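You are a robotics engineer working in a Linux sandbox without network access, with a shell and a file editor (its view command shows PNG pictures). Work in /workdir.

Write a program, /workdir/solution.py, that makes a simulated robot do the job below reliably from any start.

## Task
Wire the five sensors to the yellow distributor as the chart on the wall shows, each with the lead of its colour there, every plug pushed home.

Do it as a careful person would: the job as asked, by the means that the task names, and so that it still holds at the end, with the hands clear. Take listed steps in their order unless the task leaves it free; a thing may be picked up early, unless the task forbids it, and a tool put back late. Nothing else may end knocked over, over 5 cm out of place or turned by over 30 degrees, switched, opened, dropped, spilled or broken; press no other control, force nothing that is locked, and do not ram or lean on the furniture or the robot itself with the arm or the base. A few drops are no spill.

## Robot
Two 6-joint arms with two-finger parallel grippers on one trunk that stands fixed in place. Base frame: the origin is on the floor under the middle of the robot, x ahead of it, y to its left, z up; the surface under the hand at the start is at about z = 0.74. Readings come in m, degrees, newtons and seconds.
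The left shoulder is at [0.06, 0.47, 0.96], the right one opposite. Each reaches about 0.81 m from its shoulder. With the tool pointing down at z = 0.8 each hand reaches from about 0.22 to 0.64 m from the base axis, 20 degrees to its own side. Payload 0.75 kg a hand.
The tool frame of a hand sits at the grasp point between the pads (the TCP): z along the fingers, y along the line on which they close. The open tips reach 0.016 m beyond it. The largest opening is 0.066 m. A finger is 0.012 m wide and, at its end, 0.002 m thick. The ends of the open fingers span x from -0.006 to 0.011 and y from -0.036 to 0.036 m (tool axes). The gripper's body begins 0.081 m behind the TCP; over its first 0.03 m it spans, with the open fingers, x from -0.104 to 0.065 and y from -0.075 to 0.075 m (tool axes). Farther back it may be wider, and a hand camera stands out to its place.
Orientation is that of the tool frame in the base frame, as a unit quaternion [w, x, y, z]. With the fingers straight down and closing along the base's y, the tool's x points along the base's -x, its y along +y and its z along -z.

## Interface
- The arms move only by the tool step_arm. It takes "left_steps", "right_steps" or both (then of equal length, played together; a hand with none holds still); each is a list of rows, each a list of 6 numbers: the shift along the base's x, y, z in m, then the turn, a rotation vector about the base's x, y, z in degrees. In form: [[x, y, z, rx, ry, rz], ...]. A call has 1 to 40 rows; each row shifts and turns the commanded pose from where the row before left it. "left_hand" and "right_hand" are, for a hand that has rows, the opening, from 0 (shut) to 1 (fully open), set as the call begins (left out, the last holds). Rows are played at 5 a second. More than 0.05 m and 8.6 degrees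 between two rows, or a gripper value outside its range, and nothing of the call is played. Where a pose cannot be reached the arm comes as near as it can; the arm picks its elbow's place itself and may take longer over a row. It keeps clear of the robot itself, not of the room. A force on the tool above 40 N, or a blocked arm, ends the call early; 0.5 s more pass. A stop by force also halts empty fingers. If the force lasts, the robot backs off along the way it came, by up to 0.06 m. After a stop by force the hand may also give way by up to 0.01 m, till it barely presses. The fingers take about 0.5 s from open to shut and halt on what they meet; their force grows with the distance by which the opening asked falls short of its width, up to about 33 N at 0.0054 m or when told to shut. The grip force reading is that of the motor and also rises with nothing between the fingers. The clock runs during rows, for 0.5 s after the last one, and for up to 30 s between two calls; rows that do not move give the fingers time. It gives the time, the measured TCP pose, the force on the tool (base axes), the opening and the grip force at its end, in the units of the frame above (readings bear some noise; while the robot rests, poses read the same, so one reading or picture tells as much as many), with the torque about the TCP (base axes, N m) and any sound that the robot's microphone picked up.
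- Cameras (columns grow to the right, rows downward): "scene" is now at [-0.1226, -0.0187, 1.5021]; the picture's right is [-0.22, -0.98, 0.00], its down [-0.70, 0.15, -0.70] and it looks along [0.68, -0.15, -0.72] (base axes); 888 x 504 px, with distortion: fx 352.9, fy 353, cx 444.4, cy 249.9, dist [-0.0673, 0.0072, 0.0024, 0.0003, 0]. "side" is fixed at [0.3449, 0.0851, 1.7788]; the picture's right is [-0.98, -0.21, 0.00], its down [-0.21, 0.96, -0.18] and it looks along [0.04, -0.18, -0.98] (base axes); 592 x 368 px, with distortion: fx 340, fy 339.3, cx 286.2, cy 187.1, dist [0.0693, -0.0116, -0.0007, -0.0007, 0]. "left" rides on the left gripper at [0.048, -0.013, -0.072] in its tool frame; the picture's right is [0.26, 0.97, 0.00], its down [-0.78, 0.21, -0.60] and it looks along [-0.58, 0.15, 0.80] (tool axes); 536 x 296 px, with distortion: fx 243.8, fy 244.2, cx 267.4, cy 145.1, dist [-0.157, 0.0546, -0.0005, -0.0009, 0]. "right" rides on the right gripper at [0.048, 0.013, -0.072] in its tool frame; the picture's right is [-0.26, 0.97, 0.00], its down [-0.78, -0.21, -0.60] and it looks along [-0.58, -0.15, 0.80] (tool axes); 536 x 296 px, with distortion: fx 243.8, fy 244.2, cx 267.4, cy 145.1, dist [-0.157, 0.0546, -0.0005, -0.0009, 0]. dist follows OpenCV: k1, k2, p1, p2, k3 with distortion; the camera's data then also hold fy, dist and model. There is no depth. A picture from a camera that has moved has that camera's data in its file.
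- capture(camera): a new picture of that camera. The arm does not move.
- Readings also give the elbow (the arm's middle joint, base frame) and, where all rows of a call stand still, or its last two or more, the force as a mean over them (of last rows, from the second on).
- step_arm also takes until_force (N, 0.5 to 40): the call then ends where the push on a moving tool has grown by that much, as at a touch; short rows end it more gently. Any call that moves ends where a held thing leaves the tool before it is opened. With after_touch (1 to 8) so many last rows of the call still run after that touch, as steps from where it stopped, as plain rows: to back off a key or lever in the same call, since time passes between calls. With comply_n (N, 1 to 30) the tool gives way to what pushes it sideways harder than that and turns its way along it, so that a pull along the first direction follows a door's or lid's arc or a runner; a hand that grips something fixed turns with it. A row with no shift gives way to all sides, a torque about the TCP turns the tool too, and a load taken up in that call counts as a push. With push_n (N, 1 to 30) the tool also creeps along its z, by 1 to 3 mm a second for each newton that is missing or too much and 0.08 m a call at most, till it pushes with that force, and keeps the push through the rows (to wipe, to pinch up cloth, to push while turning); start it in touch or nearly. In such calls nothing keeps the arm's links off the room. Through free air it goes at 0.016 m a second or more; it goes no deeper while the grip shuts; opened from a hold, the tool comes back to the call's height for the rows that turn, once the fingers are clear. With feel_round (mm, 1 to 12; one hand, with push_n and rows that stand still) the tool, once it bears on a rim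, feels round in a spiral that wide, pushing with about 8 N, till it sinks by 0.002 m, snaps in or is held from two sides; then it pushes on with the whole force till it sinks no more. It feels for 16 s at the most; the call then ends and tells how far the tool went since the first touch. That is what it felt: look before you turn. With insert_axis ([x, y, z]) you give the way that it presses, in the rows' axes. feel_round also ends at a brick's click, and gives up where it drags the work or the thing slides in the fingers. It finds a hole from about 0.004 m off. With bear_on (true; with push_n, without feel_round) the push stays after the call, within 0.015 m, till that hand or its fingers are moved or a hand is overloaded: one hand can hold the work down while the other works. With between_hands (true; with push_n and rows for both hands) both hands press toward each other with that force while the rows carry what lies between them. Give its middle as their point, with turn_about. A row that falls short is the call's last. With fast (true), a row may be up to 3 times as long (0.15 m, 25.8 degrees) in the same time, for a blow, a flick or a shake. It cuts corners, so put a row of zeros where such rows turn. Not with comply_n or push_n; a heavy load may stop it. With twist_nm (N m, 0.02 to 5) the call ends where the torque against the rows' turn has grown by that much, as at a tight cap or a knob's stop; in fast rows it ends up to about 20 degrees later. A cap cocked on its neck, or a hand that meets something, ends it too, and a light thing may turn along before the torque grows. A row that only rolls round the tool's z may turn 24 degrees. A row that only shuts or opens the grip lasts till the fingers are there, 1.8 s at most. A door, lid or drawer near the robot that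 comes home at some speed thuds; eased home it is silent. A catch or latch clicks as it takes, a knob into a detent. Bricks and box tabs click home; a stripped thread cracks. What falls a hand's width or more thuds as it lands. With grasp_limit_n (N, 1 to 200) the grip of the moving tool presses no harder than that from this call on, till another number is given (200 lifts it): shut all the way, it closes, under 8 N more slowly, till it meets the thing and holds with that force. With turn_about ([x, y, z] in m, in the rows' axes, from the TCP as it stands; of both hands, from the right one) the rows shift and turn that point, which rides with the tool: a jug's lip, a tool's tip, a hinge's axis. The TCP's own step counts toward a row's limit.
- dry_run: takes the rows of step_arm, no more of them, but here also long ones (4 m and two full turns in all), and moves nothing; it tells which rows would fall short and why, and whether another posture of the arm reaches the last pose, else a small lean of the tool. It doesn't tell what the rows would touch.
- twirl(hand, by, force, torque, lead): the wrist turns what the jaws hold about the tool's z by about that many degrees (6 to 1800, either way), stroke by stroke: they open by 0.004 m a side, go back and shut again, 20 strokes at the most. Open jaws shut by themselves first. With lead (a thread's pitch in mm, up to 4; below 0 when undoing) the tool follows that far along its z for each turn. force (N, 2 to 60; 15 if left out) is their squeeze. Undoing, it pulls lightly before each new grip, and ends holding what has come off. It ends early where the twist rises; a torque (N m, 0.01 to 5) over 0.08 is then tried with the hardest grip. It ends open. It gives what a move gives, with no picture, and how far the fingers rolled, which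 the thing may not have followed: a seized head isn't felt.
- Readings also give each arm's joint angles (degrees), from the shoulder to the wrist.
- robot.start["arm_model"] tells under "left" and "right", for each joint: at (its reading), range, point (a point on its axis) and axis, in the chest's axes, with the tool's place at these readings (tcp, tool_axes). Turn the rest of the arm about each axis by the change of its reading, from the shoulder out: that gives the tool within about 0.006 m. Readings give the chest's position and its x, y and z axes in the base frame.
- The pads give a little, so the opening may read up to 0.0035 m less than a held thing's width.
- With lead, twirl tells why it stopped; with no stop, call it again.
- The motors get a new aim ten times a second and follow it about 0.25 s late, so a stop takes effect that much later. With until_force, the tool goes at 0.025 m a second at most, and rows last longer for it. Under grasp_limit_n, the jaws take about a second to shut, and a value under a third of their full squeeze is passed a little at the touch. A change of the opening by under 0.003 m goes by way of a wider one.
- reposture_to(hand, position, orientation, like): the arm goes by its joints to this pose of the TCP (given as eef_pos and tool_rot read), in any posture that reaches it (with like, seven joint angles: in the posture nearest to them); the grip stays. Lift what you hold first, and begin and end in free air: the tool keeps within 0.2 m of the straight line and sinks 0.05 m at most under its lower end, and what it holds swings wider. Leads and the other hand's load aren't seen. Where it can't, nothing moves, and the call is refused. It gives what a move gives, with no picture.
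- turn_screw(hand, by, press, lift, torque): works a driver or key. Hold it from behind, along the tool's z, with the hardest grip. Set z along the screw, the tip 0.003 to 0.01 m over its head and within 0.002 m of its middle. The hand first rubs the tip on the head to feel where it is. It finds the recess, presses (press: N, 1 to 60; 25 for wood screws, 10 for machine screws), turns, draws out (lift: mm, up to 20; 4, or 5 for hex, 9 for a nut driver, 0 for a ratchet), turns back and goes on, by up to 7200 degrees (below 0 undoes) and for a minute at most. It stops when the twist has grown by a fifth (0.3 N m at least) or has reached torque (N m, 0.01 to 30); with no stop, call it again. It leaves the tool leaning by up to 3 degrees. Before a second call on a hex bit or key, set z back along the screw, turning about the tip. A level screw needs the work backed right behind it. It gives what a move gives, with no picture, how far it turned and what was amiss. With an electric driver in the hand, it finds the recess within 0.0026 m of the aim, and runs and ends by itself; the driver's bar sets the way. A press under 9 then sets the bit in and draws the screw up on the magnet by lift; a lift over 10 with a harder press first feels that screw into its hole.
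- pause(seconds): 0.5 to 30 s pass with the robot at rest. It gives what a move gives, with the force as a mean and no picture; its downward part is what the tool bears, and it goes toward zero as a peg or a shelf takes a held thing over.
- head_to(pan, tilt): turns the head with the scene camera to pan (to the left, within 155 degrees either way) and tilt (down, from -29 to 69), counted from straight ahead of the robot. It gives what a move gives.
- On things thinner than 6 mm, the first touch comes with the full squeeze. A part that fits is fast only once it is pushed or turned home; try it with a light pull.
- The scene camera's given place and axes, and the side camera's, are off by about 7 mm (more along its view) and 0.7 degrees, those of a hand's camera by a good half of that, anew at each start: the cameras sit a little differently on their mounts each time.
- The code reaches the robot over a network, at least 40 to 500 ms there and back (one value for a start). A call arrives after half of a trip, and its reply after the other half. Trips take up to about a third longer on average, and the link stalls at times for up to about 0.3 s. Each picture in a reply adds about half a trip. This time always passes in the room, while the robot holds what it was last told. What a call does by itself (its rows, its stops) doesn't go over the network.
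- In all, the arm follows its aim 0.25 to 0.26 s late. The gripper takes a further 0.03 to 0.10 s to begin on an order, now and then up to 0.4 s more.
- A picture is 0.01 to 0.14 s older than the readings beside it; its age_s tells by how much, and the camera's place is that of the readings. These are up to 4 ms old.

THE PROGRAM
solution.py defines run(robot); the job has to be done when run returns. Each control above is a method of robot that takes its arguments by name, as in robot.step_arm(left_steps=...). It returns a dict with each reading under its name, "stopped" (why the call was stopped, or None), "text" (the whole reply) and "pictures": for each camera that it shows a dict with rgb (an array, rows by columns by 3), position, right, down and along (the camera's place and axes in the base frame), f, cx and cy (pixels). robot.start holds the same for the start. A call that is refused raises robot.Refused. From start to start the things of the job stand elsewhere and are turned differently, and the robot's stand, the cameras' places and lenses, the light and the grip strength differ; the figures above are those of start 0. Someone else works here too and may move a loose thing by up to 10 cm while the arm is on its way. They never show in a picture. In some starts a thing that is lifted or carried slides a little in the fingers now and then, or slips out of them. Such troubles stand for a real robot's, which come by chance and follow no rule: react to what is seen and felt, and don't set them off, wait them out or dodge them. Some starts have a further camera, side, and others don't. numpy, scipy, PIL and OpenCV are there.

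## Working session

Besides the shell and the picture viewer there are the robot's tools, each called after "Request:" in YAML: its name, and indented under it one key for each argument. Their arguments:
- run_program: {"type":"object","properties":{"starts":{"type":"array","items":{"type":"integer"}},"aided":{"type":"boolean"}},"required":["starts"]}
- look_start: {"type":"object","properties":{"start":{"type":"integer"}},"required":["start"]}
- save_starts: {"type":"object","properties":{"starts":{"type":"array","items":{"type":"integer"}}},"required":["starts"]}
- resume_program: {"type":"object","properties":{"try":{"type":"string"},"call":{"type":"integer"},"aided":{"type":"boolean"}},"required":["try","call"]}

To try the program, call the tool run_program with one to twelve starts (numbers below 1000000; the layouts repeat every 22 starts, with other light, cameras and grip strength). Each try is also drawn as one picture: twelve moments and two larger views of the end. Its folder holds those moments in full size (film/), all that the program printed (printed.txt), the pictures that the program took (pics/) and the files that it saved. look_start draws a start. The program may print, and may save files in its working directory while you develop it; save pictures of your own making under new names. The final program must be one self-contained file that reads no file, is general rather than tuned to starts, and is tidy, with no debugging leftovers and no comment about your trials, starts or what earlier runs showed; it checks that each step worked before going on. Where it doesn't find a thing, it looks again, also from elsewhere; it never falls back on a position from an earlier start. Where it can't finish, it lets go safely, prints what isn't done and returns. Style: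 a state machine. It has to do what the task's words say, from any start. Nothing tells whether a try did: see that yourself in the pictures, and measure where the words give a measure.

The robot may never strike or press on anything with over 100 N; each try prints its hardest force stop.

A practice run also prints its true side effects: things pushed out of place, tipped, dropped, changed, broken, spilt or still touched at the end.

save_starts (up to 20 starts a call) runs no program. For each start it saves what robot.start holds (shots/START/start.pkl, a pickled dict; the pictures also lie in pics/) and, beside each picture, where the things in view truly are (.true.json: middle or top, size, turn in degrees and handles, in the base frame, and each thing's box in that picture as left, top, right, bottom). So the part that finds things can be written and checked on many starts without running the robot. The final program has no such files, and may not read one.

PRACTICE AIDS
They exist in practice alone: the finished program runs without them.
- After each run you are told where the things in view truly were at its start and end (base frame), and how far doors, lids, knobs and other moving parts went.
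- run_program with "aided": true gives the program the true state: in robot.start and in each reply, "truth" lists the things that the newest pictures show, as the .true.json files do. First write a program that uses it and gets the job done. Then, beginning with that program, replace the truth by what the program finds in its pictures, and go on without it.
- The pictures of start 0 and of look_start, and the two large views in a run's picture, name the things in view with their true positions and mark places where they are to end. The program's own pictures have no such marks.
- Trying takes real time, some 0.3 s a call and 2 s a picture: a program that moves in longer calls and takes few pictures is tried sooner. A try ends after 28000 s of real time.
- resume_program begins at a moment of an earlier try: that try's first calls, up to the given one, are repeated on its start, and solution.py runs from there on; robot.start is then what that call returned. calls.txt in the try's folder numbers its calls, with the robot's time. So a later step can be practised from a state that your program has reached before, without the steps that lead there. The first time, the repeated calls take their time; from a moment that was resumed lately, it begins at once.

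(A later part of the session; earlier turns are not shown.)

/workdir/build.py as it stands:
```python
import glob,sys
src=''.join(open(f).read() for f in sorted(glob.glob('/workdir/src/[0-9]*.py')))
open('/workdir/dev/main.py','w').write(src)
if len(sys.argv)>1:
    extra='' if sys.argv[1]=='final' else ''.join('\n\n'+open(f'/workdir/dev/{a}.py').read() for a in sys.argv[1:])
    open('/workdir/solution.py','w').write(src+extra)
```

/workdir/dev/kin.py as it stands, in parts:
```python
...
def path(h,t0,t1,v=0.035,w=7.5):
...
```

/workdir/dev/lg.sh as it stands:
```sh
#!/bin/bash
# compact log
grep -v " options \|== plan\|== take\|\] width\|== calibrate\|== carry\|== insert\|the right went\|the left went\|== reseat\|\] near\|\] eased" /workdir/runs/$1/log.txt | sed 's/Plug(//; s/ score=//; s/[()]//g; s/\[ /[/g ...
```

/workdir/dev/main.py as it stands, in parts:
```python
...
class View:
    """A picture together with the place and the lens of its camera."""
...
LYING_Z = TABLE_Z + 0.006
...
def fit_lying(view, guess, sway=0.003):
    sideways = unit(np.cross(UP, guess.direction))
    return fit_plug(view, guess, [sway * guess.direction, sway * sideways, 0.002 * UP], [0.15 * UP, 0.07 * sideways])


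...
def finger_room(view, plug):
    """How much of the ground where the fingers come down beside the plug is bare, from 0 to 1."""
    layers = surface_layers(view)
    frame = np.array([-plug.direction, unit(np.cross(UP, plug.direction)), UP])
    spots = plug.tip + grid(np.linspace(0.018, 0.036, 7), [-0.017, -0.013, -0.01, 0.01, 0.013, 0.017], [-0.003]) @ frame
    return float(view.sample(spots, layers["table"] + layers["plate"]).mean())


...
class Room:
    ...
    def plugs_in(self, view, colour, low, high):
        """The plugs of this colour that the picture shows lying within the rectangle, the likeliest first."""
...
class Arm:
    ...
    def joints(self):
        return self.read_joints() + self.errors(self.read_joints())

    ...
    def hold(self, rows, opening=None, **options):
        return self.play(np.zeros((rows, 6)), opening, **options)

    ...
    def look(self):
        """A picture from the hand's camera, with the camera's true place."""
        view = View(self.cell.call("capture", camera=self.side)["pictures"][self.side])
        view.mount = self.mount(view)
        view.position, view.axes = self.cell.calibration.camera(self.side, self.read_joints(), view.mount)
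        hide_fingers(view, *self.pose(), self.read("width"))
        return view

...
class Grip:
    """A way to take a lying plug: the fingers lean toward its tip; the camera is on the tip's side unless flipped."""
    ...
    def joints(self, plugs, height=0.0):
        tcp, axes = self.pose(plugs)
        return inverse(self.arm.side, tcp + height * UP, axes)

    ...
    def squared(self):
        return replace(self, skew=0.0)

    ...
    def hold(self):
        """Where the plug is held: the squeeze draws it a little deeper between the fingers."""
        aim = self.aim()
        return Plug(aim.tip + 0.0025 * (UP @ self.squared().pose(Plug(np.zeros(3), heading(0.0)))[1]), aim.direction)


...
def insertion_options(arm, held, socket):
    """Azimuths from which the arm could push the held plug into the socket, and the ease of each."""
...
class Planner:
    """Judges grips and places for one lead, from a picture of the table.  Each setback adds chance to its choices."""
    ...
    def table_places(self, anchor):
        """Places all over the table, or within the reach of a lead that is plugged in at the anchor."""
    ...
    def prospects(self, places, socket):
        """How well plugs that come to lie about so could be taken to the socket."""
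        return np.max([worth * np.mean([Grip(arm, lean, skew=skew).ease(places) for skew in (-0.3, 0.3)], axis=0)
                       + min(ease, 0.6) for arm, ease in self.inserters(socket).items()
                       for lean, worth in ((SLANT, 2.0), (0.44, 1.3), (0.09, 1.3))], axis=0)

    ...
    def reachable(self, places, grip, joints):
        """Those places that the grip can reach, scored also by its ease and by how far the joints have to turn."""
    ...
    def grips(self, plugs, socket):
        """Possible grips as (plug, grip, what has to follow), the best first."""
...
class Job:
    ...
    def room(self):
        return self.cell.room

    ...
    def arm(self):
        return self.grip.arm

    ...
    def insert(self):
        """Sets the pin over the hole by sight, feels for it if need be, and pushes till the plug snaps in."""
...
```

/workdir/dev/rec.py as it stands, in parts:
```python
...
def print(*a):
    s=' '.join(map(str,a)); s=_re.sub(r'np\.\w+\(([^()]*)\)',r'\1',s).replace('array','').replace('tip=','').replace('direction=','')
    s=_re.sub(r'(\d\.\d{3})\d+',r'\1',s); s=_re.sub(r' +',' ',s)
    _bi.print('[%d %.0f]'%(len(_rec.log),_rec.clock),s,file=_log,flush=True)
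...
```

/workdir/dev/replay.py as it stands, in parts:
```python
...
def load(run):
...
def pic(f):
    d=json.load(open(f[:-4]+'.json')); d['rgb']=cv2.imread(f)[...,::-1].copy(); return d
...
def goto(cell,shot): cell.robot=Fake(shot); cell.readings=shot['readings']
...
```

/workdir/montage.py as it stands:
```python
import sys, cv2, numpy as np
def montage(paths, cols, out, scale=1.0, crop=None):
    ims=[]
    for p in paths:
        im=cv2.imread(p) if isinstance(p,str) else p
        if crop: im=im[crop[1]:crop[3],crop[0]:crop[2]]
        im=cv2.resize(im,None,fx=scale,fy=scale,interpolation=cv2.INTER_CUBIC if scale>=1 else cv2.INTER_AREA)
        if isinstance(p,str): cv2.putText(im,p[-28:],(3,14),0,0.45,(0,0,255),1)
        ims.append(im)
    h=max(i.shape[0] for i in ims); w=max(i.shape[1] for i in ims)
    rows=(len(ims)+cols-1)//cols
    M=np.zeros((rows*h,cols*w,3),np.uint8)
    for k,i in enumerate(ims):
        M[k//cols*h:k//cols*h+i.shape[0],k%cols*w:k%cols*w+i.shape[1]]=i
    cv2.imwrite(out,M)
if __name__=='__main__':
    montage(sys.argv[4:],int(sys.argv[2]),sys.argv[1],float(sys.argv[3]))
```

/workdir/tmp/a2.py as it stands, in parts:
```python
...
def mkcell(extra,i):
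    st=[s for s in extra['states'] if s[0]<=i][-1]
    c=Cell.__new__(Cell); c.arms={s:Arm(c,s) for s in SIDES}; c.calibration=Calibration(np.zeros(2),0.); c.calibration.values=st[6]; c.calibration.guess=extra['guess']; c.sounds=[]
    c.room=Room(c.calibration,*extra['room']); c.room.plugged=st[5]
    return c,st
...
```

```bash
cd /workdir && for s in 2 4 5 6 8 9 10 13 14; do echo "=== $s"; grep -n "Setback\|Not done\|LOOSE" runs/018_start$s/log.txt | cut -c1-170; done
```

```text
=== 2
45:[122 240] Setback: the fingers don't get round the blue plug.
60:[142 279] Setback: the fingers don't get round the blue plug.
71:[157 316] Setback: the blue plug lies awkwardly for this grip.
86:[181 363] Setback: the fingers don't get round the blue plug.
279:[485 1074]  LOOSE [(4, 16, 4)]
304:[519 1145]  LOOSE [(4, 16, 3)]
327:[550 1218]  LOOSE [(4, 16, 3)]
349:[582 1291]  LOOSE [(4, 16, 3)]
363:[603 1326]  LOOSE [(4, 16, 3)]
370:[617 1357]  LOOSE [(4, 16, 3)]
384:[645 1414]  LOOSE [(1, 15, 4)]
386:[645 1414]  LOOSE [(1, 15, 4)]
400:[666 1446]  LOOSE [(1, 15, 4)]
407:[678 1473]  LOOSE [(1, 15, 4)]
409:[678 1473]  LOOSE [(1, 15, 4)]
423:[699 1506]  LOOSE [(1, 15, 4)]
430:[712 1536]  LOOSE [(1, 15, 4), (0, 15, 4)]
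432:[712 1536]  LOOSE [(1, 15, 4), (0, 15, 4)]
446:[733 1570]  LOOSE [(1, 15, 4), (0, 15, 4)]
=== 4
212:[380 786]  LOOSE [(1, 15, 7)]
248:[433 903]  LOOSE [(1, 15, 5)]
286:[491 1017]  LOOSE [(1, 15, 4)]
327:[559 1158]  LOOSE [(1, 15, 4)]
348:[587 1219]  LOOSE [(1, 15, 4)]
362:[608 1251]  LOOSE [(1, 15, 4)]
369:[619 1277]  LOOSE [(1, 15, 4)]
376:[632 1304]  LOOSE [(1, 15, 5)]
381:[640 1317] Setback: the right hand met something.
398:[664 1356]  LOOSE [(1, 15, 8)]
469:[793 1607] Not done: a plug of the yellow lead is not seen to be all the way in.
470:[793 1607] Not done: a plug of the orange lead is not seen to be all the way in.
=== 5
181:[325 650] Setback: the yellow plug lies awkwardly for this grip.
195:[342 680] Setback: the fingers missed the yellow plug.
457:[767 1493] Not done: a plug of the black lead is not seen to be all the way in.
=== 6
193:[326 705] Setback: the orange plug lies awkwardly for this grip.
209:[345 748] Setback: the orange plug is not where it was expected.
229:[369 802] Setback: the orange plug is not where it was expected.
380:[592 1269]  LOOSE [(5, 15, 4)]
387:[603 1293]  LOOSE [(5, 15, 4)]
389:[603 1293]  LOOSE [(5, 15, 4)]
403:[626 1333]  LOOSE [(5, 15, 4)]
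410:[639 1362]  LOOSE [(5, 15, 4)]
423:[668 1419]  LOOSE [(0, 15, 4)]
425:[668 1419]  LOOSE [(0, 15, 4)]
439:[691 1459]  LOOSE [(0, 15, 4)]
472:[756 1588] Not done: a plug of the yellow lead is not seen to be all the way in.
473:[756 1588] Not done: a plug of the black lead is not seen to be all the way in.
=== 8
169:[312 616] Setback: the right hand found nothing to rest on.
187:[344 681] Setback: the right hand found nothing to rest on.
380:[687 1369]  LOOSE [(0, 15, 4)]
382:[687 1369]  LOOSE [(0, 15, 4)]
396:[709 1401]  LOOSE [(0, 15, 4)]
416:[752 1488]  LOOSE [(4, 15, 4)]
418:[752 1488]  LOOSE [(4, 15, 4)]
432:[775 1526]  LOOSE [(4, 15, 4)]
439:[790 1555]  LOOSE [(4, 15, 4)]
446:[805 1582]  LOOSE [(4, 15, 4)]
448:[805 1582]  LOOSE [(4, 15, 4)]
462:[828 1619]  LOOSE [(4, 15, 4)]
496:[886 1726]  LOOSE [(7, 15, 4)]
498:[886 1726]  LOOSE [(7, 15, 4)]
512:[909 1763]  LOOSE [(7, 15, 4)]
513:[910 1769] Not done: a plug of the yellow lead is not seen to be all the way in.
=== 9
50:[134 279] Setback: the right hand found nothing to rest on.
62:[151 321] Setback: the blue plug is not where it was expected.
73:[161 346] Setback: the blue plug is not where it was expected.
135:[255 564]  LOOSE [(9, 15, 6)]
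156:[277 616]  LOOSE [(9, 16, 3)]
180:[307 690]  LOOSE [(9, 16, 3)]
207:[345 776]  LOOSE [(9, 16, 3)]
231:[376 851]  LOOSE [(9, 16, 3)]
253:[402 925]  LOOSE [(9, 16, 3), (4, 17, 5)]
293:[467 1072]  LOOSE [(9, 16, 3), (4, 17, 5)]
318:[501 1159]  LOOSE [(9, 16, 3), (4, 17, 4)]
332:[524 1200]  LOOSE [(9, 16, 3), (4, 17, 4)]
339:[538 1233]  LOOSE [(9, 16, 3), (4, 17, 4)]
346:[554 1265]  LOOSE [(9, 16, 2), (4, 16, 4)]
353:[567 1293]  LOOSE [(4, 16, 4)]
355:[567 1293]  LOOSE [(4, 16, 4)]
369:[590 1334]  LOOSE [(4, 16, 4)]
376:[606 1370]  LOOSE [(4, 16, 2)]
378:[606 1370]  LOOSE [(4, 16, 2)]
392:[629 1411]  LOOSE [(4, 16, 2)]
399:[642 1440]  LOOSE [(4, 17, 3)]
401:[642 1440]  LOOSE [(4, 17, 3)]
415:[665 1481]  LOOSE [(4, 17, 3)]
416:[666 1487] Not done: a plug of the orange lead is not seen to be all the way in.
=== 10
183:[316 657]  LOOSE [(2, 17, 4)]
206:[345 720]  LOOSE [(2, 17, 4)]
231:[379 806]  LOOSE [(2, 17, 4)]
255:[409 872]  LOOSE [(2, 17, 4), (10, 15, 2)]
289:[456 970]  LOOSE [(2, 17, 4), (10, 15, 2)]
303:[479 1009]  LOOSE [(2, 17, 4), (10, 15, 2)]
310:[490 1035]  LOOSE [(2, 17, 4), (10, 15, 2)]
317:[503 1062]  LOOSE [(2, 17, 4)]
324:[514 1084]  LOOSE [(2, 16, 3)]
331:[526 1110]  LOOSE [(2, 16, 3)]
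338:[542 1140]  LOOSE [(2, 16, 3)]
345:[554 1163]  LOOSE [(2, 16, 3)]
347:[554 1163]  LOOSE [(2, 16, 3)]
361:[576 1197]  LOOSE [(2, 16, 3)]
368:[593 1235]  LOOSE [(2, 17, 2)]
375:[609 1269]  LOOSE [(2, 17, 2)]
377:[609 1269]  LOOSE [(2, 17, 2)]
391:[632 1308]  LOOSE [(2, 17, 2)]
398:[645 1337]  LOOSE [(2, 17, 2)]
405:[660 1368]  LOOSE [(2, 17, 2)]
412:[671 1392]  LOOSE [(2, 17, 2)]
414:[671 1392]  LOOSE [(2, 17, 2)]
428:[694 1430]  LOOSE [(2, 17, 2)]
435:[706 1457]  LOOSE [(2, 17, 2)]
437:[706 1457]  LOOSE [(2, 17, 2)]
451:[729 1496]  LOOSE [(2, 17, 2)]
452:[730 1502] Not done: a plug of the grey lead is not seen to be all the way in.
453:[730 1502] Not done: a plug of the black lead is not seen to be all the way in.
=== 13
224:[380 830]  LOOSE [(4, 16, 5)]
269:[446 962]  LOOSE [(4, 16, 3)]
318:[516 1118]  LOOSE [(4, 16, 3)]
343:[549 1186]  LOOSE [(4, 16, 2)]
357:[570 1219]  LOOSE [(4, 16, 2)]
364:[585 1254]  LOOSE [(4, 16, 2)]
489:[834 1740] Not done: a plug of the orange lead is not seen to be all the way in.
=== 14
34:[102 196]  LOOSE [(7, 15, 3)]
59:[136 272]  LOOSE [(7, 15, 2)]
86:[173 350]  LOOSE [(7, 15, 2)]
109:[204 416]  LOOSE [(7, 15, 2)]
132:[232 476]  LOOSE [(7, 15, 2)]
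158:[269 556]  LOOSE [(7, 15, 2)]
198:[329 692]  LOOSE [(7, 15, 2)]
236:[383 804]  LOOSE [(7, 15, 2)]
277:[444 936]  LOOSE [(7, 15, 2)]
298:[471 993]  LOOSE [(7, 15, 2)]
312:[492 1026]  LOOSE [(7, 15, 2)]
319:[505 1055]  LOOSE [(7, 15, 2)]
326:[519 1085]  LOOSE [(7, 15, 2)]
```

```bash
cd /workdir && dev/lg.sh 018_start15 170 | sed -n '1,20p;195,290p'
```

```text
[0 0] == survey None None 
[48 97] [0.322 -0.089 -0.001 -0.001] [7, 7] 14
[48 97] == memorise None None 
[51 102] mouths [0 1 2 3 6 7 8 9 10] [28.271 28.506 29.093 30.012 18.351 18.335 20.451 23.623 28.184]
[55 112] mouths [0 1 2 3 4 5 9 10] [25.54 26.368 27.545 29.029 30.775 32.741 26.556 31.665]
[58 115] mouths [0 1 2 3 4 5 10] [29.024 28.581 28.493 28.762 29.38 30.325 25.634]
[61 119] mouths [0 1 2 3 4 5] [30.468 28.924 27.665 26.732 26.16 25.972]
[64 123] mouths [0 1 2 7 8 9] [29.592 29.313 29.382 19.274 19.85 21.778]
[67 127] mouths [0 4 5 8 9 10] [29.986 28.85 29.442 18.934 19.41 22.171]
[70 130] mouths [2 3 4 5 6 7 9 10] [31.356 30.418 29.795 29.508 28.895 24.695 19.562 19.86 ]
[73 136] == choose None None wall 137 cpu 7
[75 137] == find blue 7 
[78 141] seen [0.283 0.23 ] [[0.287, 0.236], 0.9, [0.297, 0.19 ], 0.88, [0.44 , 0.229], 0.22, [0.446, 0.241], 0.21]
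[78 141] take left [42. 0.] False [0.274, 0.185, 0.745], [-0.97 , -0.243, 0.009],0.920 carry
[85 151] grip error [-0.565 1.217 -1.051] 0.421 -2.362
[86 153] carry -29.999 0.499 0.0 [-39.241 -11.972 4.052 99.142 -44.258 -69.761]
[86 153] landing [0.434, 0.14 , 0.746], [0.559, 0.829, 0. ],1.980
[87 157]  > left hand out of reach, : row 16 row 16: joint 5 at its end 1 is at the shoulder; short by 0.007 m and 1.0 degrees
[91 169] hover [20.871 0.394 31.246] [0.758 -0.006 0.652] 1.870 -29.999
[95 174] low look [0.495 0.137 -0.114] [0 1 6 7 8 9] [0.198 0.348 0.128] 1.670
[492 963] seen [0.448 -0.003] [[0.36, 0.08], 0.5, [0.35 , 0.075], 0.42, [0.366, 0.09 ], 0.27, [0.285, 0.074], 0.21]
[492 963] == find orange 4 
[495 974] seen [0.26 0.313] []
[495 974] == find orange 4 
[499 984] seen [0.26 -0.16] []
[499 984] == find orange 4 
[503 991] seen [0.448 0.313] []
[503 991] == find orange 4 
[507 998] seen [0.448 -0.16 ] [[0.429, -0.2 ], 0.23]
[507 998] == find orange 4 
[510 1002] seen [0.26 -0.318] []
[510 1002] == find orange 4 
[513 1005] seen [0.448 -0.318] []
[513 1005] == find orange 4 
[516 1010] seen [0.26 -0.475] []
[516 1010] == find orange 4 
[519 1014] seen [0.448 -0.475] []
[519 1014] == find orange 4 
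[519 1014] Setback: no plug of the orange lead is found where it can be gripped.
[519 1014] == recover orange 4 
[520 1019] [0.322 -0.089 -0.001 -0.001] [7, 7] 14
[520 1019] == choose orange 4 wall 1274 cpu 97
[522 1020] == find orange 4 
[525 1026] seen [0.347 0.075] [[0.352, 0.077], 0.55, [0.34 , 0.074], 0.45, [0.362, 0.085], 0.41, [0.281, 0.074], 0.23]
[525 1026] == find orange 4 
[528 1036] seen [0.329 0.07 ] [[0.211, 0.131], 0.59, [0.357, 0.081], 0.49, [0.347, 0.078], 0.34, [0.366, 0.089], 0.32]
[528 1036] == find orange 4 
[531 1048] seen [0.522 -0.029] [[0.363, 0.078], 0.45, [0.37 , 0.087], 0.3, [0.353, 0.073], 0.29, [0.432, 0.021], 0.25]
[531 1048] == find orange 4 
[534 1058] seen [0.26 -0.003] [[0.321, 0.073], 0.22, [0.292, 0.073], 0.21, [0.235, 0.125], 0.21, [0.303, 0.073], 0.18]
[534 1058] == find orange 4 
[537 1061] seen [0.26 0.155] [[0.205, 0.083], 0.65, [0.211, 0.129], 0.61, [0.351, 0.078], 0.55, [0.339, 0.074], 0.43]
[537 1061] == find orange 4 
[541 1078] seen [0.448 -0.003] [[0.28 , 0.117], 0.17, [0.292, 0.117], 0.15, [0.282, 0.068], 0.12]
[541 1078] == find orange 4 
[545 1087] seen [0.448 0.155] [[0.355, 0.08 ], 0.47, [0.364, 0.086], 0.42, [0.341, 0.076], 0.34, [0.371, 0.096], 0.21]
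[545 1087] == find orange 4 
[548 1097] seen [0.26 -0.16] []
[548 1097] == find orange 4 
[551 1102] seen [0.26 0.313] []
[551 1102] == find orange 4 
[555 1109] seen [0.448 -0.16 ] []
[555 1109] == find orange 4 
[559 1116] seen [0.448 0.313] []
[559 1116] == find orange 4 
[561 1122]  > right hand out of reach, : row 15 row 15: the arm would meet the robot's body; short by 0.012 m and 1.0 degrees
[563 1122] seen [0.26 -0.318] []
[563 1122] == find orange 4 
[566 1126] seen [0.448 -0.318] []
[566 1126] == find orange 4 
[569 1130] seen [0.26 -0.475] []
[569 1130] == find orange 4 
[572 1134] seen [0.448 -0.475] []
[572 1134] == find orange 4 
[572 1134] Setback: no plug of the orange lead is found where it can be gripped.
[572 1134] == recover orange 4 
[573 1136] [0.322 -0.089 -0.001 -0.001] [7, 7] 14
[573 1136] == choose orange 4 wall 1381 cpu 129
[575 1137] == find black 10 
[578 1141] seen [0.329 0.353] [[0.337, 0.313], 0.84, [0.335, 0.359], 0.81, [0.469, 0.419], 0.33, [0.377, 0.421], 0.29]
[578 1141] == find black 10 
[581 1151] seen [0.333 0.309] [[0.335, 0.359], 0.86, [0.337, 0.313], 0.84, [0.258, 0.419], 0.31, [0.347, 0.359], 0.26]
[581 1151] == find black 10 
[584 1160] seen [0.34 0.373] [[0.335, 0.359], 0.91, [0.337, 0.313], 0.89, [0.354, 0.415], 0.28, [0.347, 0.359], 0.24]
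[584 1160] == find black 10 
[587 1171] seen [0.26 0.313] [[0.336, 0.313], 0.72, [0.258, 0.415], 0.36, [0.272, 0.417], 0.36, [0.306, 0.421], 0.3]
[587 1171] == find black 10 
[590 1181] seen [0.448 0.313] [[0.335, 0.359], 0.74, [0.347, 0.359], 0.33, [0.418, 0.413], 0.2, [0.446, 0.413], 0.19]
[590 1181] == find black 10 
[593 1190] seen [0.26 0.155] []
[593 1190] == find black 10 
[596 1194] seen [0.448 0.155] []
[596 1194] == find black 10 
[599 1198] seen [0.26 -0.003] []
[599 1198] == find black 10 
[602 1201] seen [0.448 -0.003] []
[602 1201] == find black 10 
[606 1212] seen [0.26 -0.16] []
[606 1212] == find black 10 
[609 1216] seen [0.448 -0.16 ] []
[609 1216] == find black 10 
[612 1220] seen [0.26 -0.318] []
[612 1220] == find black 10 
[615 1224] seen [0.448 -0.318] []
[615 1224] == find black 10 
[618 1229] seen [0.26 -0.475] []
[618 1229] == find black 10 
[621 1233] seen [0.448 -0.475] []
[621 1233] == find black 10 
[621 1233] Setback: no plug of the black lead is found where it can be gripped.
[621 1233] == recover black 10 
[622 1238] [0.322 -0.089 -0.001 -0.001] [7, 7] 14
[622 1238] == choose black 10 wall 1488 cpu 162
[624 1239] == find black 10 
[627 1243] seen [0.329 0.353] [[0.337, 0.313], 0.84, [0.335, 0.359], 0.8, [0.469, 0.419], 0.31, [0.367, 0.415], 0.29]
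[627 1243] == find black 10 
```

```bash
cd /workdir && cat tmp/a2.py; cat dev/replay.py; cat dev/show.py; cat tmp/ed.py
```

```text
import sys; sys.path.insert(0,'/workdir/dev')
from replay import *
import main,re
from main import *
def mkcell(extra,i):
    st=[s for s in extra['states'] if s[0]<=i][-1]
    c=Cell.__new__(Cell); c.arms={s:Arm(c,s) for s in SIDES}; c.calibration=Calibration(np.zeros(2),0.); c.calibration.values=st[6]; c.calibration.guess=extra['guess']; c.sounds=[]
    c.room=Room(c.calibration,*extra['room']); c.room.plugged=st[5]
    return c,st
def events(run,key):
    out=[]
    for l in open(f'/workdir/runs/{run}/log.txt'):
        m=re.match(r'\[(\d+) \d+\] +'+key+' (.*)',l)
        if m: out.append((int(m[1]),m[2]))
    return out
def nums(s): return np.array([float(x) for x in re.findall(r'-?\d+\.?\d*(?:e-?\d+)?',s)])
if __name__=='__main__':
    run=sys.argv[1]; want=[int(a) for a in sys.argv[2:]]
    shots,log,extra=load(run); by={s['i']:s for s in shots}
    ims=[]
    hov=events(run,'hover')
    for i in want:
        s=by[i]; c,st=mkcell(extra,i); goto(c,s); arm=c.arms[s['cam']]; v=arm.look()
        h=nums([e for e in hov if e[0]<=i][-1][1]); held=Plug(h[:3]/1e3,unit(h[3:6]))
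        p=held.from_tool(*arm.pose())
        print(i,(p.tip-c.room.socket(st[3]))*1e3,p.direction)
        im=draw(v,p,size=110,scale=4,text=str(i)); ims.append(im)
    cv2.imwrite('/workdir/tmp/v.png',np.vstack([np.hstack(ims[k:k+3]) for k in range(0,len(ims),3)]))
"offline access to a recorded run"
import sys,pickle,json,glob,os; sys.path.insert(0,'/workdir/dev'); sys.path.insert(0,'/workdir')
import cv2,numpy as np
from montage import montage
np.set_printoptions(precision=2,suppress=True,linewidth=190)
def load(run):
    "yields (index, camera, picture dict, readings, truth)"
    log,extra=pickle.load(open(f'/workdir/runs/{run}/log.pkl','rb'))
    files=sorted(f for f in glob.glob(f'/workdir/runs/{run}/pics/*.png') if not os.path.basename(f).startswith('000')); out=[]; s=None
    files.sort(key=lambda f:int(os.path.basename(f).split('_')[0]))
    for i,(n,k,r) in enumerate(log):
        if 'left_eef_pos' in r: s=r
        if n=='capture':
            f=files[len(out)]; assert k['camera'] in f,(f,k)
            out.append(dict(i=i+1,cam=k['camera'],file=f,readings=s,truth=r.get('truth')))
    return out,log,extra
def pic(f):
    d=json.load(open(f[:-4]+'.json')); d['rgb']=cv2.imread(f)[...,::-1].copy(); return d
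class Fake:
    Refused=Exception
    def __init__(s,shot): s.shot=shot; s.start=shot['readings']
    def capture(s,camera): return {'pictures':{camera:pic(s.shot['file'])}}
def goto(cell,shot): cell.robot=Fake(shot); cell.readings=shot['readings']
def bgr(a): return np.clip(a,0,255).astype(np.uint8)[...,::-1].copy()
def draw(v,plug,size=70,scale=3,text=''):
    import main
    w,P,N=main.plug_outline(v,plug); F=main.plug_frame(v,plug.tip[None],plug.direction[None])[0]; px=v.pixels(plug.tip+P.reshape(-1,3)@F)
    c=v.pixels(plug.at(0.024)); half=max(size*0.25,0.034*v.focal[0]/np.linalg.norm(plug.at(0.024)-v.position)); k=size*scale/2/half
    A=np.array([[k,0,size*scale/2-k*c[0]],[0,k,size*scale/2-k*c[1]]]); im=cv2.warpAffine(bgr(255*(v.image/255)**0.8),A,(size*scale,)*2,flags=cv2.INTER_CUBIC)
    for p in px@A[:,:2].T+A[:,2]: cv2.circle(im,(int(p[0]*16),int(p[1]*16)),10,(255,0,255),-1,cv2.LINE_AA,4)
    cv2.putText(im,text,(2,11),0,.38,(0,0,255)); return im
"show.py RUN i j k ... : montage of the captures at or after these call numbers"
from replay import *
shots,log,extra=load(sys.argv[1]); ims=[]
for a in sys.argv[2:]:
    s=next(s for s in shots if s['i']>=int(a)); im=cv2.imread(s['file']); im=(255*(im/255)**.8).astype(np.uint8)
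    if im.shape[1]!=536: im=cv2.resize(im,(536,296),interpolation=cv2.INTER_AREA)
    cv2.putText(im,'%d %s'%(s['i'],s['cam']),(2,14),0,.5,(0,0,255)); ims.append(im)
ims+=[ims[0]*0]*(-len(ims)%3)
cv2.imwrite('/workdir/tmp/v.png',np.vstack([np.hstack(ims[k:k+3]) for k in range(0,len(ims),3)]))
def sub(f,a,b):
    f='/workdir/src/'+f; s=open(f).read(); assert s.count(a)==1,(f,a,s.count(a)); open(f,'w').write(s.replace(a,b))
def between(f,a,z,b):
    f='/workdir/src/'+f; s=open(f).read(); assert s.count(a)==1,(f,a,s.count(a)); i=s.index(a); j=s.index(z,i+1); open(f,'w').write(s[:i]+b+s[j:])
```

```bash
cd /workdir && cat src/1_geometry.py src/3_plugs.py
```

```text
"""Wires the five sensors to the distributor as the chart on the wall shows.

The robot surveys the table, reads the chart and calibrates both arms on the
sockets.  A state machine then takes one plug after the other: find it, lay it
where it can be gripped at a slant, grip it, carry it over, push it home and
check that it holds.  Lengths are in metres and angles in radians.
"""
from collections import Counter
from contextlib import suppress
from copy import deepcopy
from dataclasses import dataclass, field, replace
from itertools import islice, permutations, product

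import cv2
import numpy as np
from scipy.spatial.transform import Rotation

SIDES = ("left", "right")
UP = np.array([0.0, 0.0, 1.0])
TABLE_Z = 0.74

# The arm: yaw, shoulder, elbow, roll, pitch and twist joints.
SHOULDER = {"left": np.array([0.06, 0.47, 0.96]), "right": np.array([0.06, -0.47, 0.96])}
UPPER_ARM = np.array([0.0596, 0.0, 0.3])
FOREARM = 0.3
HAND = 0.1998
JOINT_MIN = np.radians([-150, -95, 32, -150, 16, -168])
JOINT_MAX = np.radians([150, 65, 165, 150, 118, 168])
FULL_OPENING = 0.066

# The panel, from the socket of its middle sensor: six ports, then five sensors, each from left to right.
PORTS = range(6)
SENSORS = range(6, 11)
SOCKETS = np.array([[0.116, 0.08 - 0.032 * i, 0.772] for i in range(6)]
                   + [[0.0, 0.128 - 0.064 * i, z] for i, z in enumerate([0.782, 0.776, 0.770, 0.774, 0.772])])


class Setback(Exception):
    """A step did not work; the state machine recovers and tries again."""


def unit(v):
    return v / np.linalg.norm(v, axis=-1, keepdims=True)


def length(v):
    return np.linalg.norm(v, axis=-1)


def heading(angle):
    return np.stack([np.cos(angle), np.sin(angle), np.zeros_like(angle)], -1)


def grid(*axes):
    """All combinations of the values, as rows."""
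    return np.stack(np.meshgrid(*axes, indexing="ij"), -1).reshape(-1, len(axes))


def plane_rotation(angle, i, j):
    m = np.zeros(np.shape(angle) + (3, 3))
    m[..., 3 - i - j, 3 - i - j] = 1
    m[..., i, i] = m[..., j, j] = np.cos(angle)
    m[..., j, i] = np.sin(angle)
    m[..., i, j] = -m[..., j, i]
    return m


def rot_y(angle):
    return plane_rotation(angle, 2, 0)


def rot_z(angle):
    return plane_rotation(angle, 0, 1)


def turned(axes, v):
    return (axes @ np.asarray(v)[..., None])[..., 0]


def transposed(axes):
    return np.swapaxes(axes, -1, -2)


def tool_axes(azimuth, tilt):
    """Fingers leaning from straight down toward the azimuth; a positive tilt puts the hand's camera low."""
    return rot_z(azimuth) @ rot_y(-np.asarray(tilt)) @ np.diag([-1.0, 1.0, -1.0])


def forward(side, joints):
    """The TCP, the tool's axes and the elbow at these joint angles."""
    yaw, shoulder, elbow, roll, pitch, twist = np.moveaxis(joints, -1, 0)
    upper = rot_z(yaw) @ rot_y(shoulder)
    fore = upper @ rot_y(elbow)
    axes = fore @ rot_z(roll) @ rot_y(pitch) @ rot_z(twist)
    elbow_at = SHOULDER[side] + upper @ UPPER_ARM
    return elbow_at + FOREARM * fore[..., 2] + HAND * axes[..., 2], axes, elbow_at


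def arm_joints(offset, link):
    """Yaw, shoulder and elbow that put the end of a link, fixed to the forearm, at this offset from the shoulder."""
    with np.errstate(invalid="ignore"):
        radius = np.sqrt(offset[..., 0] ** 2 + offset[..., 1] ** 2 - link[..., 1] ** 2)
        upper, lower = length(UPPER_ARM), np.hypot(link[..., 0], link[..., 2])
        bend = np.arccos((radius ** 2 + offset[..., 2] ** 2 - upper ** 2 - lower ** 2) / (2 * upper * lower))
    crank = np.arctan2(UPPER_ARM[0], UPPER_ARM[2])
    yaw = np.arctan2(offset[..., 1], offset[..., 0]) - np.arctan2(link[..., 1], radius)
    rise = np.arctan2(radius, offset[..., 2]) - np.arctan2(lower * np.sin(bend), upper + lower * np.cos(bend))
    return np.stack([yaw, rise - crank, bend + crank - np.arctan2(link[..., 0], link[..., 2])], -1)


def inverse(side, tcp, axes):
    """Joint angles for a pose of the tool; NaN where it is out of reach."""
    arm = arm_joints(tcp - HAND * axes[..., 2] - SHOULDER[side], FOREARM * UP)
    m = transposed(rot_z(arm[..., 0]) @ rot_y(arm[..., 1] + arm[..., 2])) @ axes
    wrist = [np.arctan2(m[..., 1, 2], m[..., 0, 2]), np.arccos(np.clip(m[..., 2, 2], -1, 1)),
             np.arctan2(m[..., 2, 1], -m[..., 2, 0])]
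    return np.concatenate([arm, np.stack(wrist, -1)], -1)


def joint_room(joints):
    """How far the nearest joint is from the end of its useful range; negative when out of reach."""
    return np.nan_to_num(np.minimum(joints - JOINT_MIN, JOINT_MAX - joints).min(-1), nan=-1.0)


def sweep(side, start, goal, count=60):
    """Joint angles on a way where the wrist turns evenly and the TCP, if it can, keeps to a straight line."""
    share = np.linspace(0, 1, count)[:, None]
    way = start + share * (goal - start)
    first, last = forward(side, start)[0], forward(side, goal)[0]
    link = FOREARM * UP + HAND * (rot_z(way[:, 3]) @ rot_y(way[:, 4]))[..., 2]
    arm = arm_joints(first + share * (last - first) - SHOULDER[side], link)
    if np.isfinite(arm).all() and arm[:, 2].min() > min(start[2], goal[2], JOINT_MIN[2]) - 0.1:
        way[:, :3] = arm
    return way


def rows_between(tcp, axes):
    turns = Rotation.from_matrix(axes[1:] @ transposed(axes[:-1])).as_rotvec(degrees=True)
    return np.hstack([np.diff(tcp, axis=0), turns])


def rows_along(side, way, stride):
    """Rows for step_arm that follow a way of joint angles with a soft start and end."""
    fine = rows_between(*forward(side, way)[:2])
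    effort = np.max([length(fine[:, :3]) / stride, length(fine[:, 3:]) / (215 * stride),
                     np.abs(np.diff(way, axis=0)).max(-1) / (5 * stride)], axis=0)
    done = np.concatenate([[0], np.cumsum(effort + 1e-9)])
    count = 1
    while (strides := np.minimum(1, 0.35 * np.minimum(np.arange(1, count + 1), np.arange(count, 0, -1)))).sum() < done[-1]:
        count += 1
    marks = done[-1] * np.concatenate([[0], np.cumsum(strides)]) / strides.sum()
    return rows_between(*forward(side, np.stack([np.interp(marks, done, q) for q in way.T], -1))[:2])


def hand_spheres(side, opening):
    """Spheres (x, y, z, radius in tool axes) that cover the hand, without its fingertips."""
    half = opening / 2
    mirrored = [(0, half + 0.005, -0.004, 0.008), (0, half + 0.010, -0.020, 0.013), (0, half + 0.018, -0.042, 0.019),
                (0, half + 0.042, -0.052, 0.019), (0, half + 0.02, -0.068, 0.02)]
    mirrored += [(x, y, -0.096, 0.017) for x in (-0.016, 0.016) for y in (0.012, 0.036, 0.060)]
    mirrored += [(-0.088, 0.01, -0.108, 0.017), (-0.085, 0.01, -0.125, 0.017)]
    camera_y = -0.013 if side == "left" else 0.013
    single = [(0.048, camera_y, -0.074, 0.019), (0.042, camera_y, -0.098, 0.019), (-0.055, 0, -0.115, 0.022),
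              (0, 0, -0.135, 0.04), (0, 0, -0.17, 0.038), (0, 0, -HAND, 0.04)]
    return np.array(mirrored + [(x, -y, z, r) for x, y, z, r in mirrored] + single)


def arm_spheres(side, joints, opening):
    """Centres and radii of spheres that cover the hand and the forearm."""
    tcp, axes, elbow = forward(side, joints)
    hand = hand_spheres(side, opening)
    wrist = (tcp - HAND * axes[..., 2])[..., None, :]
    forearm = wrist + np.linspace(0.2, 1, 5)[:, None] * (elbow[..., None, :] - wrist)
    centres = np.concatenate([tcp[..., None, :] + hand[:, :3] @ transposed(axes), forearm], -2)
    return centres, np.concatenate([hand[:, 3], np.full(5, 0.04)])


class View:
    """A picture together with the place and the lens of its camera."""

    def __init__(self, picture):
        self.image = np.asarray(picture["rgb"], np.float32)
        self.position = np.array(picture["position"], float)
        axes = np.array([picture["right"], picture["down"], picture["along"]], float).T
        self.axes = Rotation.from_matrix(axes).as_matrix()
        self.focal = np.array([picture["f"], picture.get("fy", picture["f"])])
        self.centre = np.array([picture["cx"], picture["cy"]])
        self.distortion = np.array(picture.get("dist", np.zeros(5)), float)
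        self.visible = np.zeros(self.image.shape[:2], np.float32)
        self.visible[1:-1, 1:-1] = 1

    def pixels(self, points):
        local = (points - self.position) @ self.axes
        depth = np.maximum(local[..., 2], 0.5 * np.hypot(local[..., 0], local[..., 1]) + 1e-9)
        x, y = local[..., 0] / depth, local[..., 1] / depth
        k1, k2, p1, p2, _ = self.distortion
        r2 = x * x + y * y
        gain = 1 + r2 * (k1 + k2 * r2) + 2 * p1 * y + 2 * p2 * x
        return np.stack([x * gain + p2 * r2, y * gain + p1 * r2], -1) * self.focal + self.centre

    def sample(self, points, layer=None):
        """The picture's colours, or the values of another layer of its size, where these points are seen."""
        layer = self.image if layer is None else layer
        pixels = self.pixels(points).astype(np.float32)
        flat = pixels.reshape(-1, 2)
        padded = np.concatenate([flat, np.zeros((-len(flat) % 1024, 2), np.float32)]).reshape(-1, 1024, 2)
        values = cv2.remap(layer, padded, None, cv2.INTER_LINEAR).reshape((-1,) + layer.shape[2:])
        return values[:len(flat)].reshape(pixels.shape[:-1] + layer.shape[2:])

    def sees(self, points):
        return self.sample(points, self.visible) > 0.99

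    def hide(self, corners):
        """Leaves the convex body with these corners out of what counts as visible."""
        cv2.fillConvexPoly(self.visible, cv2.convexHull(self.pixels(corners).astype(np.int32)), 0)

    def rays(self, points):
        """Directions to the points, in the camera's axes."""
        return unit((points - self.position) @ self.axes)


def level_grid(low, high, z, step):
    """Points of a level rectangle, as an array of x by y by 3."""
    xs, ys = np.arange(low[0], high[0], step), np.arange(low[1], high[1], step)
    return grid(xs, ys, [z]).reshape(len(xs), len(ys), 3)


# ---------------------------------------------------------------- seeing plugs

# A plug, counted from its tip: pin, metal collar, coloured body, strain relief.
PIN_END, COLLAR_END, BODY_END, PLUG_LENGTH = 0.00955, 0.01645, 0.0354, 0.0474
PIN_RADIUS, COLLAR_RADIUS, BODY_RADIUS = 0.00262, 0.0061, 0.00583
GRIP_STATION = 0.0245
LYING_Z = TABLE_Z + 0.006

# How surfaces look beside the table's green: log red/green, log blue/green, log brightness and its spread.
LOOKS = {"table": (0.0, 0.0, -0.15, 0.4), "plate": (0.22, 0.06, 0.2, 0.22), "yellow": (0.34, -1.15, -0.15, 0.45),
         "orange": (0.82, -0.82, -0.2, 0.45), "blue": (-0.38, 0.68, -0.45, 0.45), "grey": (0.13, 0.15, -0.22, 0.25),
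         "black": (0.13, 0.12, -1.2, 0.33)}


@dataclass
class Plug:
    """A plug's tip and the direction in which it points, or arrays of many such poses."""
    tip: np.ndarray
    direction: np.ndarray
    score: float = 0.0

    def __getitem__(self, index):
        return Plug(self.tip[index], self.direction[index], self.score[index])

    def at(self, station):
        return self.tip - station * self.direction

    def to_tool(self, tcp, axes):
        return Plug((self.tip - tcp) @ axes, self.direction @ axes, self.score)

    def from_tool(self, tcp, axes):
        return Plug(tcp + axes @ self.tip, axes @ self.direction, self.score)


def surface_layers(view):
    """For each kind of surface, how likely each pixel shows it."""
    image = cv2.GaussianBlur(view.image, (0, 0), 0.6) + 6
    red, green, blue = np.moveaxis(image, -1, 0)
    table = (green > 1.12 * red) & (green > 1.04 * blue) & (green < 1.45 * red) & (green > 60)
    if table.sum() < 300:
        raise Setback("the picture shows too little of the table to tell colours by")
    ratio = image / np.median(image[table], axis=0)
    chroma = np.log(ratio[..., 0] / ratio[..., 1]) + 1j * np.log(ratio[..., 2] / ratio[..., 1])
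    brightness = np.log(ratio.mean(-1))
    noise = 0.025 + 1.5 / image.mean(-1)
    layers = {}
    for name, (redness, blueness, level, spread) in LOOKS.items():
        hue = complex(redness, blueness)
        off = (chroma - hue) * np.exp(-1j * np.angle(hue))
        misfit = ((off.real / (noise + 0.25 * abs(hue))) ** 2 + (off.imag / (noise + 0.08 * abs(hue))) ** 2
                  + ((brightness - level) / spread) ** 2)
        layers[name] = np.exp(-0.5 * misfit)
    total = sum(layers.values()) + 0.004
    layers = {name: (layer / total).astype(np.float32) for name, layer in layers.items()}
    layers["metal"] = np.exp(-0.5 * (np.abs(chroma - complex(0.19, 0.12)) / (noise + 0.06)) ** 2).astype(np.float32)
    return layers


def plug_frame(view, tips, directions):
    """For each plug pose, rows of: backward along it, sideways in the picture, and toward the camera."""
    sideways = unit(np.cross(directions, tips - 0.02 * directions - view.position))
    return np.stack([-directions, sideways, np.cross(directions, sideways)], -2)


def colour_score(view, layers, colour, tips, directions):
    """How well the colours at each pose agree with a plug of this colour, from 0 to 1."""
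    frames = plug_frame(view, tips, directions)

    def mean(name, stations, offsets):
        points = tips[:, None] + grid(stations, offsets, [0.0]) @ frames
        return view.sample(points, layers[name] * view.visible).mean(1)

    along_body = np.linspace(0.02, 0.032, 4)
    body = mean(colour, along_body, [-0.0035, 0, 0.0035])
    flanks = mean(colour, along_body, [-0.0095, 0.0095])
    waist = mean(colour, [0.043, 0.047], [-0.006, 0.006])
    tail = mean(colour, [0.038, 0.042, 0.046, 0.05], [0])
    metal = (2 * mean("metal", [0.011, 0.014], [-0.003, 0, 0.003]) + mean("metal", [0.003, 0.006], [0])) / 3
    ahead = np.maximum(mean(colour, [-0.01, -0.007, -0.004], [0]), mean(colour, [0.002, 0.005], [-0.0058, 0.0058]))
    stained = 0 if colour == "grey" else mean(colour, [0.011, 0.014], [-0.003, 0, 0.003])
    return (body * (1 - flanks) * (1 - 0.6 * waist) * (0.3 + 0.7 * tail) * (0.3 + 0.7 * metal)
            * (1 - 0.8 * ahead) * (1 - 0.5 * stained))


def plug_outline(view, plug):
    """The edges that a plug shows from about this side as weights, points and normals, in the axes of plug_frame."""
    share = np.linspace(0, 1, 6)[:, None]
    front = 1.8 * share - 0.9
    flanks = np.array([[-1.6], [-1.5], [-1.2], [1.2], [1.5], [1.6]])
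    backward, sideways, toward = np.eye(3)
    sight = unit(plug_frame(view, plug.tip, plug.direction) @ (view.position - plug.tip))
    dome = np.cos(front) * np.cross(sight, sideways) + np.sin(front) * sideways
    edges = [(1.5, PIN_RADIUS * (backward + dome), dome)]
    for weight, first, last in ((0.7, (0.003, PIN_RADIUS), (0.0062, PIN_RADIUS)),
                                (0.6, (PIN_END + 0.001, COLLAR_RADIUS), (COLLAR_END - 0.001, COLLAR_RADIUS)),
                                (0.4, (COLLAR_END + 0.002, BODY_RADIUS), (BODY_END - 0.001, BODY_RADIUS)),
                                (0.7, (0.039, 0.004), (0.046, 0.00275))):
        stations, radii = np.hsplit(first + share * np.subtract(last, first), 2)
        edges += [(weight, stations * backward + radii * side, np.tile(side, (6, 1))) for side in (sideways, -sideways)]
    for weight, station, radius, angles in ((1.0, PIN_END, COLLAR_RADIUS, front), (1.3, COLLAR_END, BODY_RADIUS, front),
                                            (1.2, BODY_END, BODY_RADIUS, front), (0.6, PLUG_LENGTH, 0.0023, flanks)):
        arc = np.sin(angles) * sideways + np.cos(angles) * toward
        edges.append((weight, station * backward + radius * arc, np.tile(backward, (6, 1))))
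    return [np.array(column) for column in zip(*edges)]


class Outline:
    """Measures how well the outline of a plug near the guess, but for a hidden length at its tip, lies on edges."""

    def __init__(self, view, guess, hidden=0.0):
        weights, points, normals = plug_outline(view, guess)
        shown = points[..., 0].min(1) >= hidden
        self.weights, self.points, self.normals = weights[shown] / weights[shown].sum(), points[shown], normals[shown]
        self.view = view
        self.shading = np.log(cv2.GaussianBlur(view.image, (0, 0), 0.6) + 25)
        self.pixel = length(guess.tip - view.position) / view.focal[0]

    def contrast(self, tips, directions, reach=0.0):
        frames = plug_frame(self.view, tips, directions)[:, None]
        across = max(reach, self.pixel) * self.normals
        inner, outer = (self.view.sample(tips[:, None, None] + points @ frames, self.shading)
                        for points in (self.points - across, self.points + across))
        return np.log1p(length(inner - outer) / 0.12).mean(2) @ self.weights


def fit_plug(view, guess, shifts, turns, hidden=0.0):
    """Lays the plug's outline on the edges in the picture.

    The plug may leave the guess by the given shifts and by turns about its body, each a vector whose length is the
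    likely size of that error.
    """
    outline = Outline(view, guess, hidden)
    shifts, turns = np.array(shifts), np.array(turns)

    def poses(values):
        directions = unit(guess.direction + np.cross(values[:, len(shifts):] @ turns, guess.direction))
        return guess.at(GRIP_STATION) + values[:, :len(shifts)] @ shifts + GRIP_STATION * directions, directions

    random = np.random.default_rng(0)
    spread = np.eye(len(shifts) + len(turns))
    best = np.zeros((1, len(spread)))
    for stage, count in enumerate([3000, 1000, 600, 400, 300, 300, 200, 200]):
        steps = random.standard_normal((count, len(spread))) @ spread
        values = np.concatenate([best, best[random.integers(len(best), size=count)] + steps])
        scores = outline.contrast(*poses(values), 0.001 * 0.75 ** stage) - 0.01 * (values ** 2).sum(1)
        best = values[np.argsort(-scores)[:30]]
        spread = 0.6 * np.linalg.cholesky(np.cov(best.T) + 1e-5 * np.eye(len(spread))).T
    tips, directions = poses(best[:1])
    return Plug(tips[0], directions[0], outline.contrast(tips, directions)[0])


def standing_height(looks):
    """How far a plug stands over its seat, and how clearly it shows, from pairs of a view and the mouth in it."""
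    options = grid(np.arange(-0.001, 0.008, 0.0002), *[np.linspace(-0.1, 0.1, 11)] * 2)
    directions = unit(np.c_[options[:, 1:], -np.ones(len(options))])
    tips = (PIN_END - options[:, :1]) * directions
    scores = np.mean([Outline(view, Plug(mouth - PIN_END * UP, -UP), PIN_END).contrast(mouth + tips, directions)
                      for view, mouth in looks], axis=0)
    return options[scores.argmax(), 0], scores.max()


def fit_lying(view, guess, sway=0.003):
    sideways = unit(np.cross(UP, guess.direction))
    return fit_plug(view, guess, [sway * guess.direction, sway * sideways, 0.002 * UP], [0.15 * UP, 0.07 * sideways])


def lying_plugs(view, colour, low, high):
    """Plugs of this colour that seem to lie flat within the rectangle, the likeliest first."""
    layers = surface_layers(view)
    points = level_grid(low, high, LYING_Z, 0.002)
    if min(points.shape[:2]) < 10:
        return []
    patch = view.sample(points, layers[colour] * view.visible)
    core = cv2.GaussianBlur(patch, (0, 0), 1.5)
    blobs = np.where(core > 0.45, core - cv2.GaussianBlur(patch, (0, 0), 5), 0)
    order = np.argsort(-blobs.ravel())[:min(400, (blobs > 0.12).sum())]
    if not len(order):
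        return []
    directions = np.tile(heading(np.radians(np.arange(0, 360, 12))), (len(order), 1))
    middles = np.repeat(points.reshape(-1, 3)[order], 30, axis=0)
    tips = middles + 0.026 * directions
    scores = colour_score(view, layers, colour, tips, directions)
    plugs = []
    while len(plugs) < 4 and scores.max() > 0.12:
        best = scores.argmax()
        plugs.append(Plug(tips[best], directions[best], scores[best]))
        scores = np.where(length(middles - middles[best]) < 0.011, 0, scores)
    return plugs


def hide_fingers(view, tcp, axes, width):
    wedge = [(x, y, 0.018) for x in (-0.008, 0.008) for y in (-0.001, 0.004)]
    wedge += [(x, y, z) for x in (-0.017, 0.018) for y, z in ((-0.001, -0.055), (0.037, -0.04))]
    knuckle = grid([-0.02, 0.021], [0.002, 0.062], [-0.034, -0.06])
    for corners in (np.array(wedge), knuckle):
        lines = corners[:, None, None] + np.linspace(0, 1, 9)[:, None] * (corners - corners[:, None])[:, :, None]
        for sign in (-1, 1):
            view.hide(tcp + (lines.reshape(-1, 3) + [0, width / 2, 0]) * [1, sign, 1] @ axes.T)


def finger_room(view, plug):
    """How much of the ground where the fingers come down beside the plug is bare, from 0 to 1."""
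    layers = surface_layers(view)
    frame = np.array([-plug.direction, unit(np.cross(UP, plug.direction)), UP])
    spots = plug.tip + grid(np.linspace(0.018, 0.036, 7), [-0.017, -0.013, -0.01, 0.01, 0.013, 0.017], [-0.003]) @ frame
    return float(view.sample(spots, layers["table"] + layers["plate"]).mean())
```

```bash
cd /workdir && export OMP_NUM_THREADS=1 && python build.py && cat > tmp/q1.py <<'EOF'
import sys; sys.path.insert(0,'/workdir/tmp')
from a2 import *
run='018_start15'
shots,log,extra=load(run); by={s['i']:s for s in shots}
for io,il,col,sock in ((575,578,'black',10),(522,537,'orange',4)):
    c,st=mkcell(extra,il); print(st[1:6])
    goto(c,by[io]); v=View(pic(by[io]['file'])); v.position[:2]+=(c.calibration.values-c.calibration.guess)[:2]
    P=Planner(c,v,col,0)
    s=by[il]; goto(c,s); arm=c.arms[s['cam']]; view=arm.look()
    spot=np.array([0.329,0.353,LYING_Z]) if col=='black' else np.array([0.26,0.155,LYING_Z])
    plugs=c.room.plugs_in(view,col,spot-0.17,spot+0.17)[:2]
    plugs=[fit_lying(view,p) for p in plugs]
    for p in plugs: p.score=finger_room(view,p)
    print(plugs)
    for sk in range(11): print(sk,{a.side:round(float(insertion_options(a,Grip(a).hold(),sk)[1].max()),2) for a in c.arms.values()})
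    gs=P.grips(plugs,sock)
    for plug,grip,then in gs[:5]:
        print(grip.arm.side,np.degrees([grip.lean,grip.skew]),grip.flipped,then)
        j=grip.joints(plug); g=grip.squared()
        places=P.table_places(None); print(len(places.score))
        pl=P.reachable(places,g,j); print(len(pl.score))
        pr=P.prospects(pl,sock); print(pr.max(),(pr>0.4).sum(), np.sort(np.argsort(np.argsort(-pl.score))[pr>0.4])[:5])
EOF
python tmp/q1.py
```

```text
('find', 'black', 10, None, {7: 'blue', 0: 'blue', 9: 'grey', 1: 'grey', 2: 'yellow', 6: 'yellow'})
[Plug(tip=array([0.31, 0.31, 0.74]), direction=array([-1.  , -0.05, -0.05]), score=0.9288263916969299), Plug(tip=array([0.31, 0.36, 0.74]), direction=array([-1.  , -0.04, -0.04]), score=0.9255257844924927)]
0 {'left': 0.21, 'right': 0.2}
1 {'left': 0.2, 'right': 0.19}
2 {'left': 0.2, 'right': 0.25}
3 {'left': -0.04, 'right': 1.0}
4 {'left': 0.17, 'right': 1.0}
5 {'left': -0.14, 'right': 1.0}
6 {'left': 0.33, 'right': 0.33}
7 {'left': 0.23, 'right': 0.33}
8 {'left': 0.18, 'right': 0.64}
9 {'left': 0.35, 'right': 0.35}
10 {'left': -0.02, 'right': 1.0}
left [25.21  0.  ] False hand on
3852
923
1.4345747996441065 7 [901 914 916 917 918]
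left [25.21  0.  ] False hand on
3852
923
1.4345747996441065 7 [900 913 916 917 918]
left [42.  0.] False hand on
3852
805
-0.38459933717586314 0 []
left [42.  0.] False hand on
3852
805
-0.38459933717586314 0 []
left [5.16 0.  ] False hand on
3852
1116
0.8675508474864413 2 [842 954]
('find', 'orange', 4, None, {7: 'blue', 0: 'blue', 9: 'grey', 1: 'grey', 2: 'yellow', 6: 'yellow'})
[Plug(tip=array([0.18, 0.09, 0.75]), direction=array([-0.99,  0.12,  0.02]), score=0.7049733996391296), Plug(tip=array([0.19, 0.13, 0.74]), direction=array([-0.99,  0.09, -0.07]), score=0.7818135619163513)]
0 {'left': 0.21, 'right': 0.2}
1 {'left': 0.2, 'right': 0.19}
2 {'left': 0.2, 'right': 0.25}
3 {'left': -0.04, 'right': 1.0}
4 {'left': 0.17, 'right': 1.0}
5 {'left': -0.14, 'right': 1.0}
6 {'left': 0.33, 'right': 0.33}
7 {'left': 0.23, 'right': 0.33}
8 {'left': 0.18, 'right': 0.64}
9 {'left': 0.35, 'right': 0.35}
10 {'left': -0.02, 'right': 1.0}
left [25.21  0.  ] True hand on
3852
815
0.8675508474864413 1 [803]
left [5.16 0.  ] True hand on
3852
1086
1.5629599033842692 13 [806 850 862 872 945]
left [42.  0.] False hand on
3852
805
-0.38459933717586314 0 []
left [42.  0.] True hand on
3852
702
-0.252521898472696 0 []
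left [25.21  0.  ] True hand on
3852
815
0.8675508474864413 1 [803]
```

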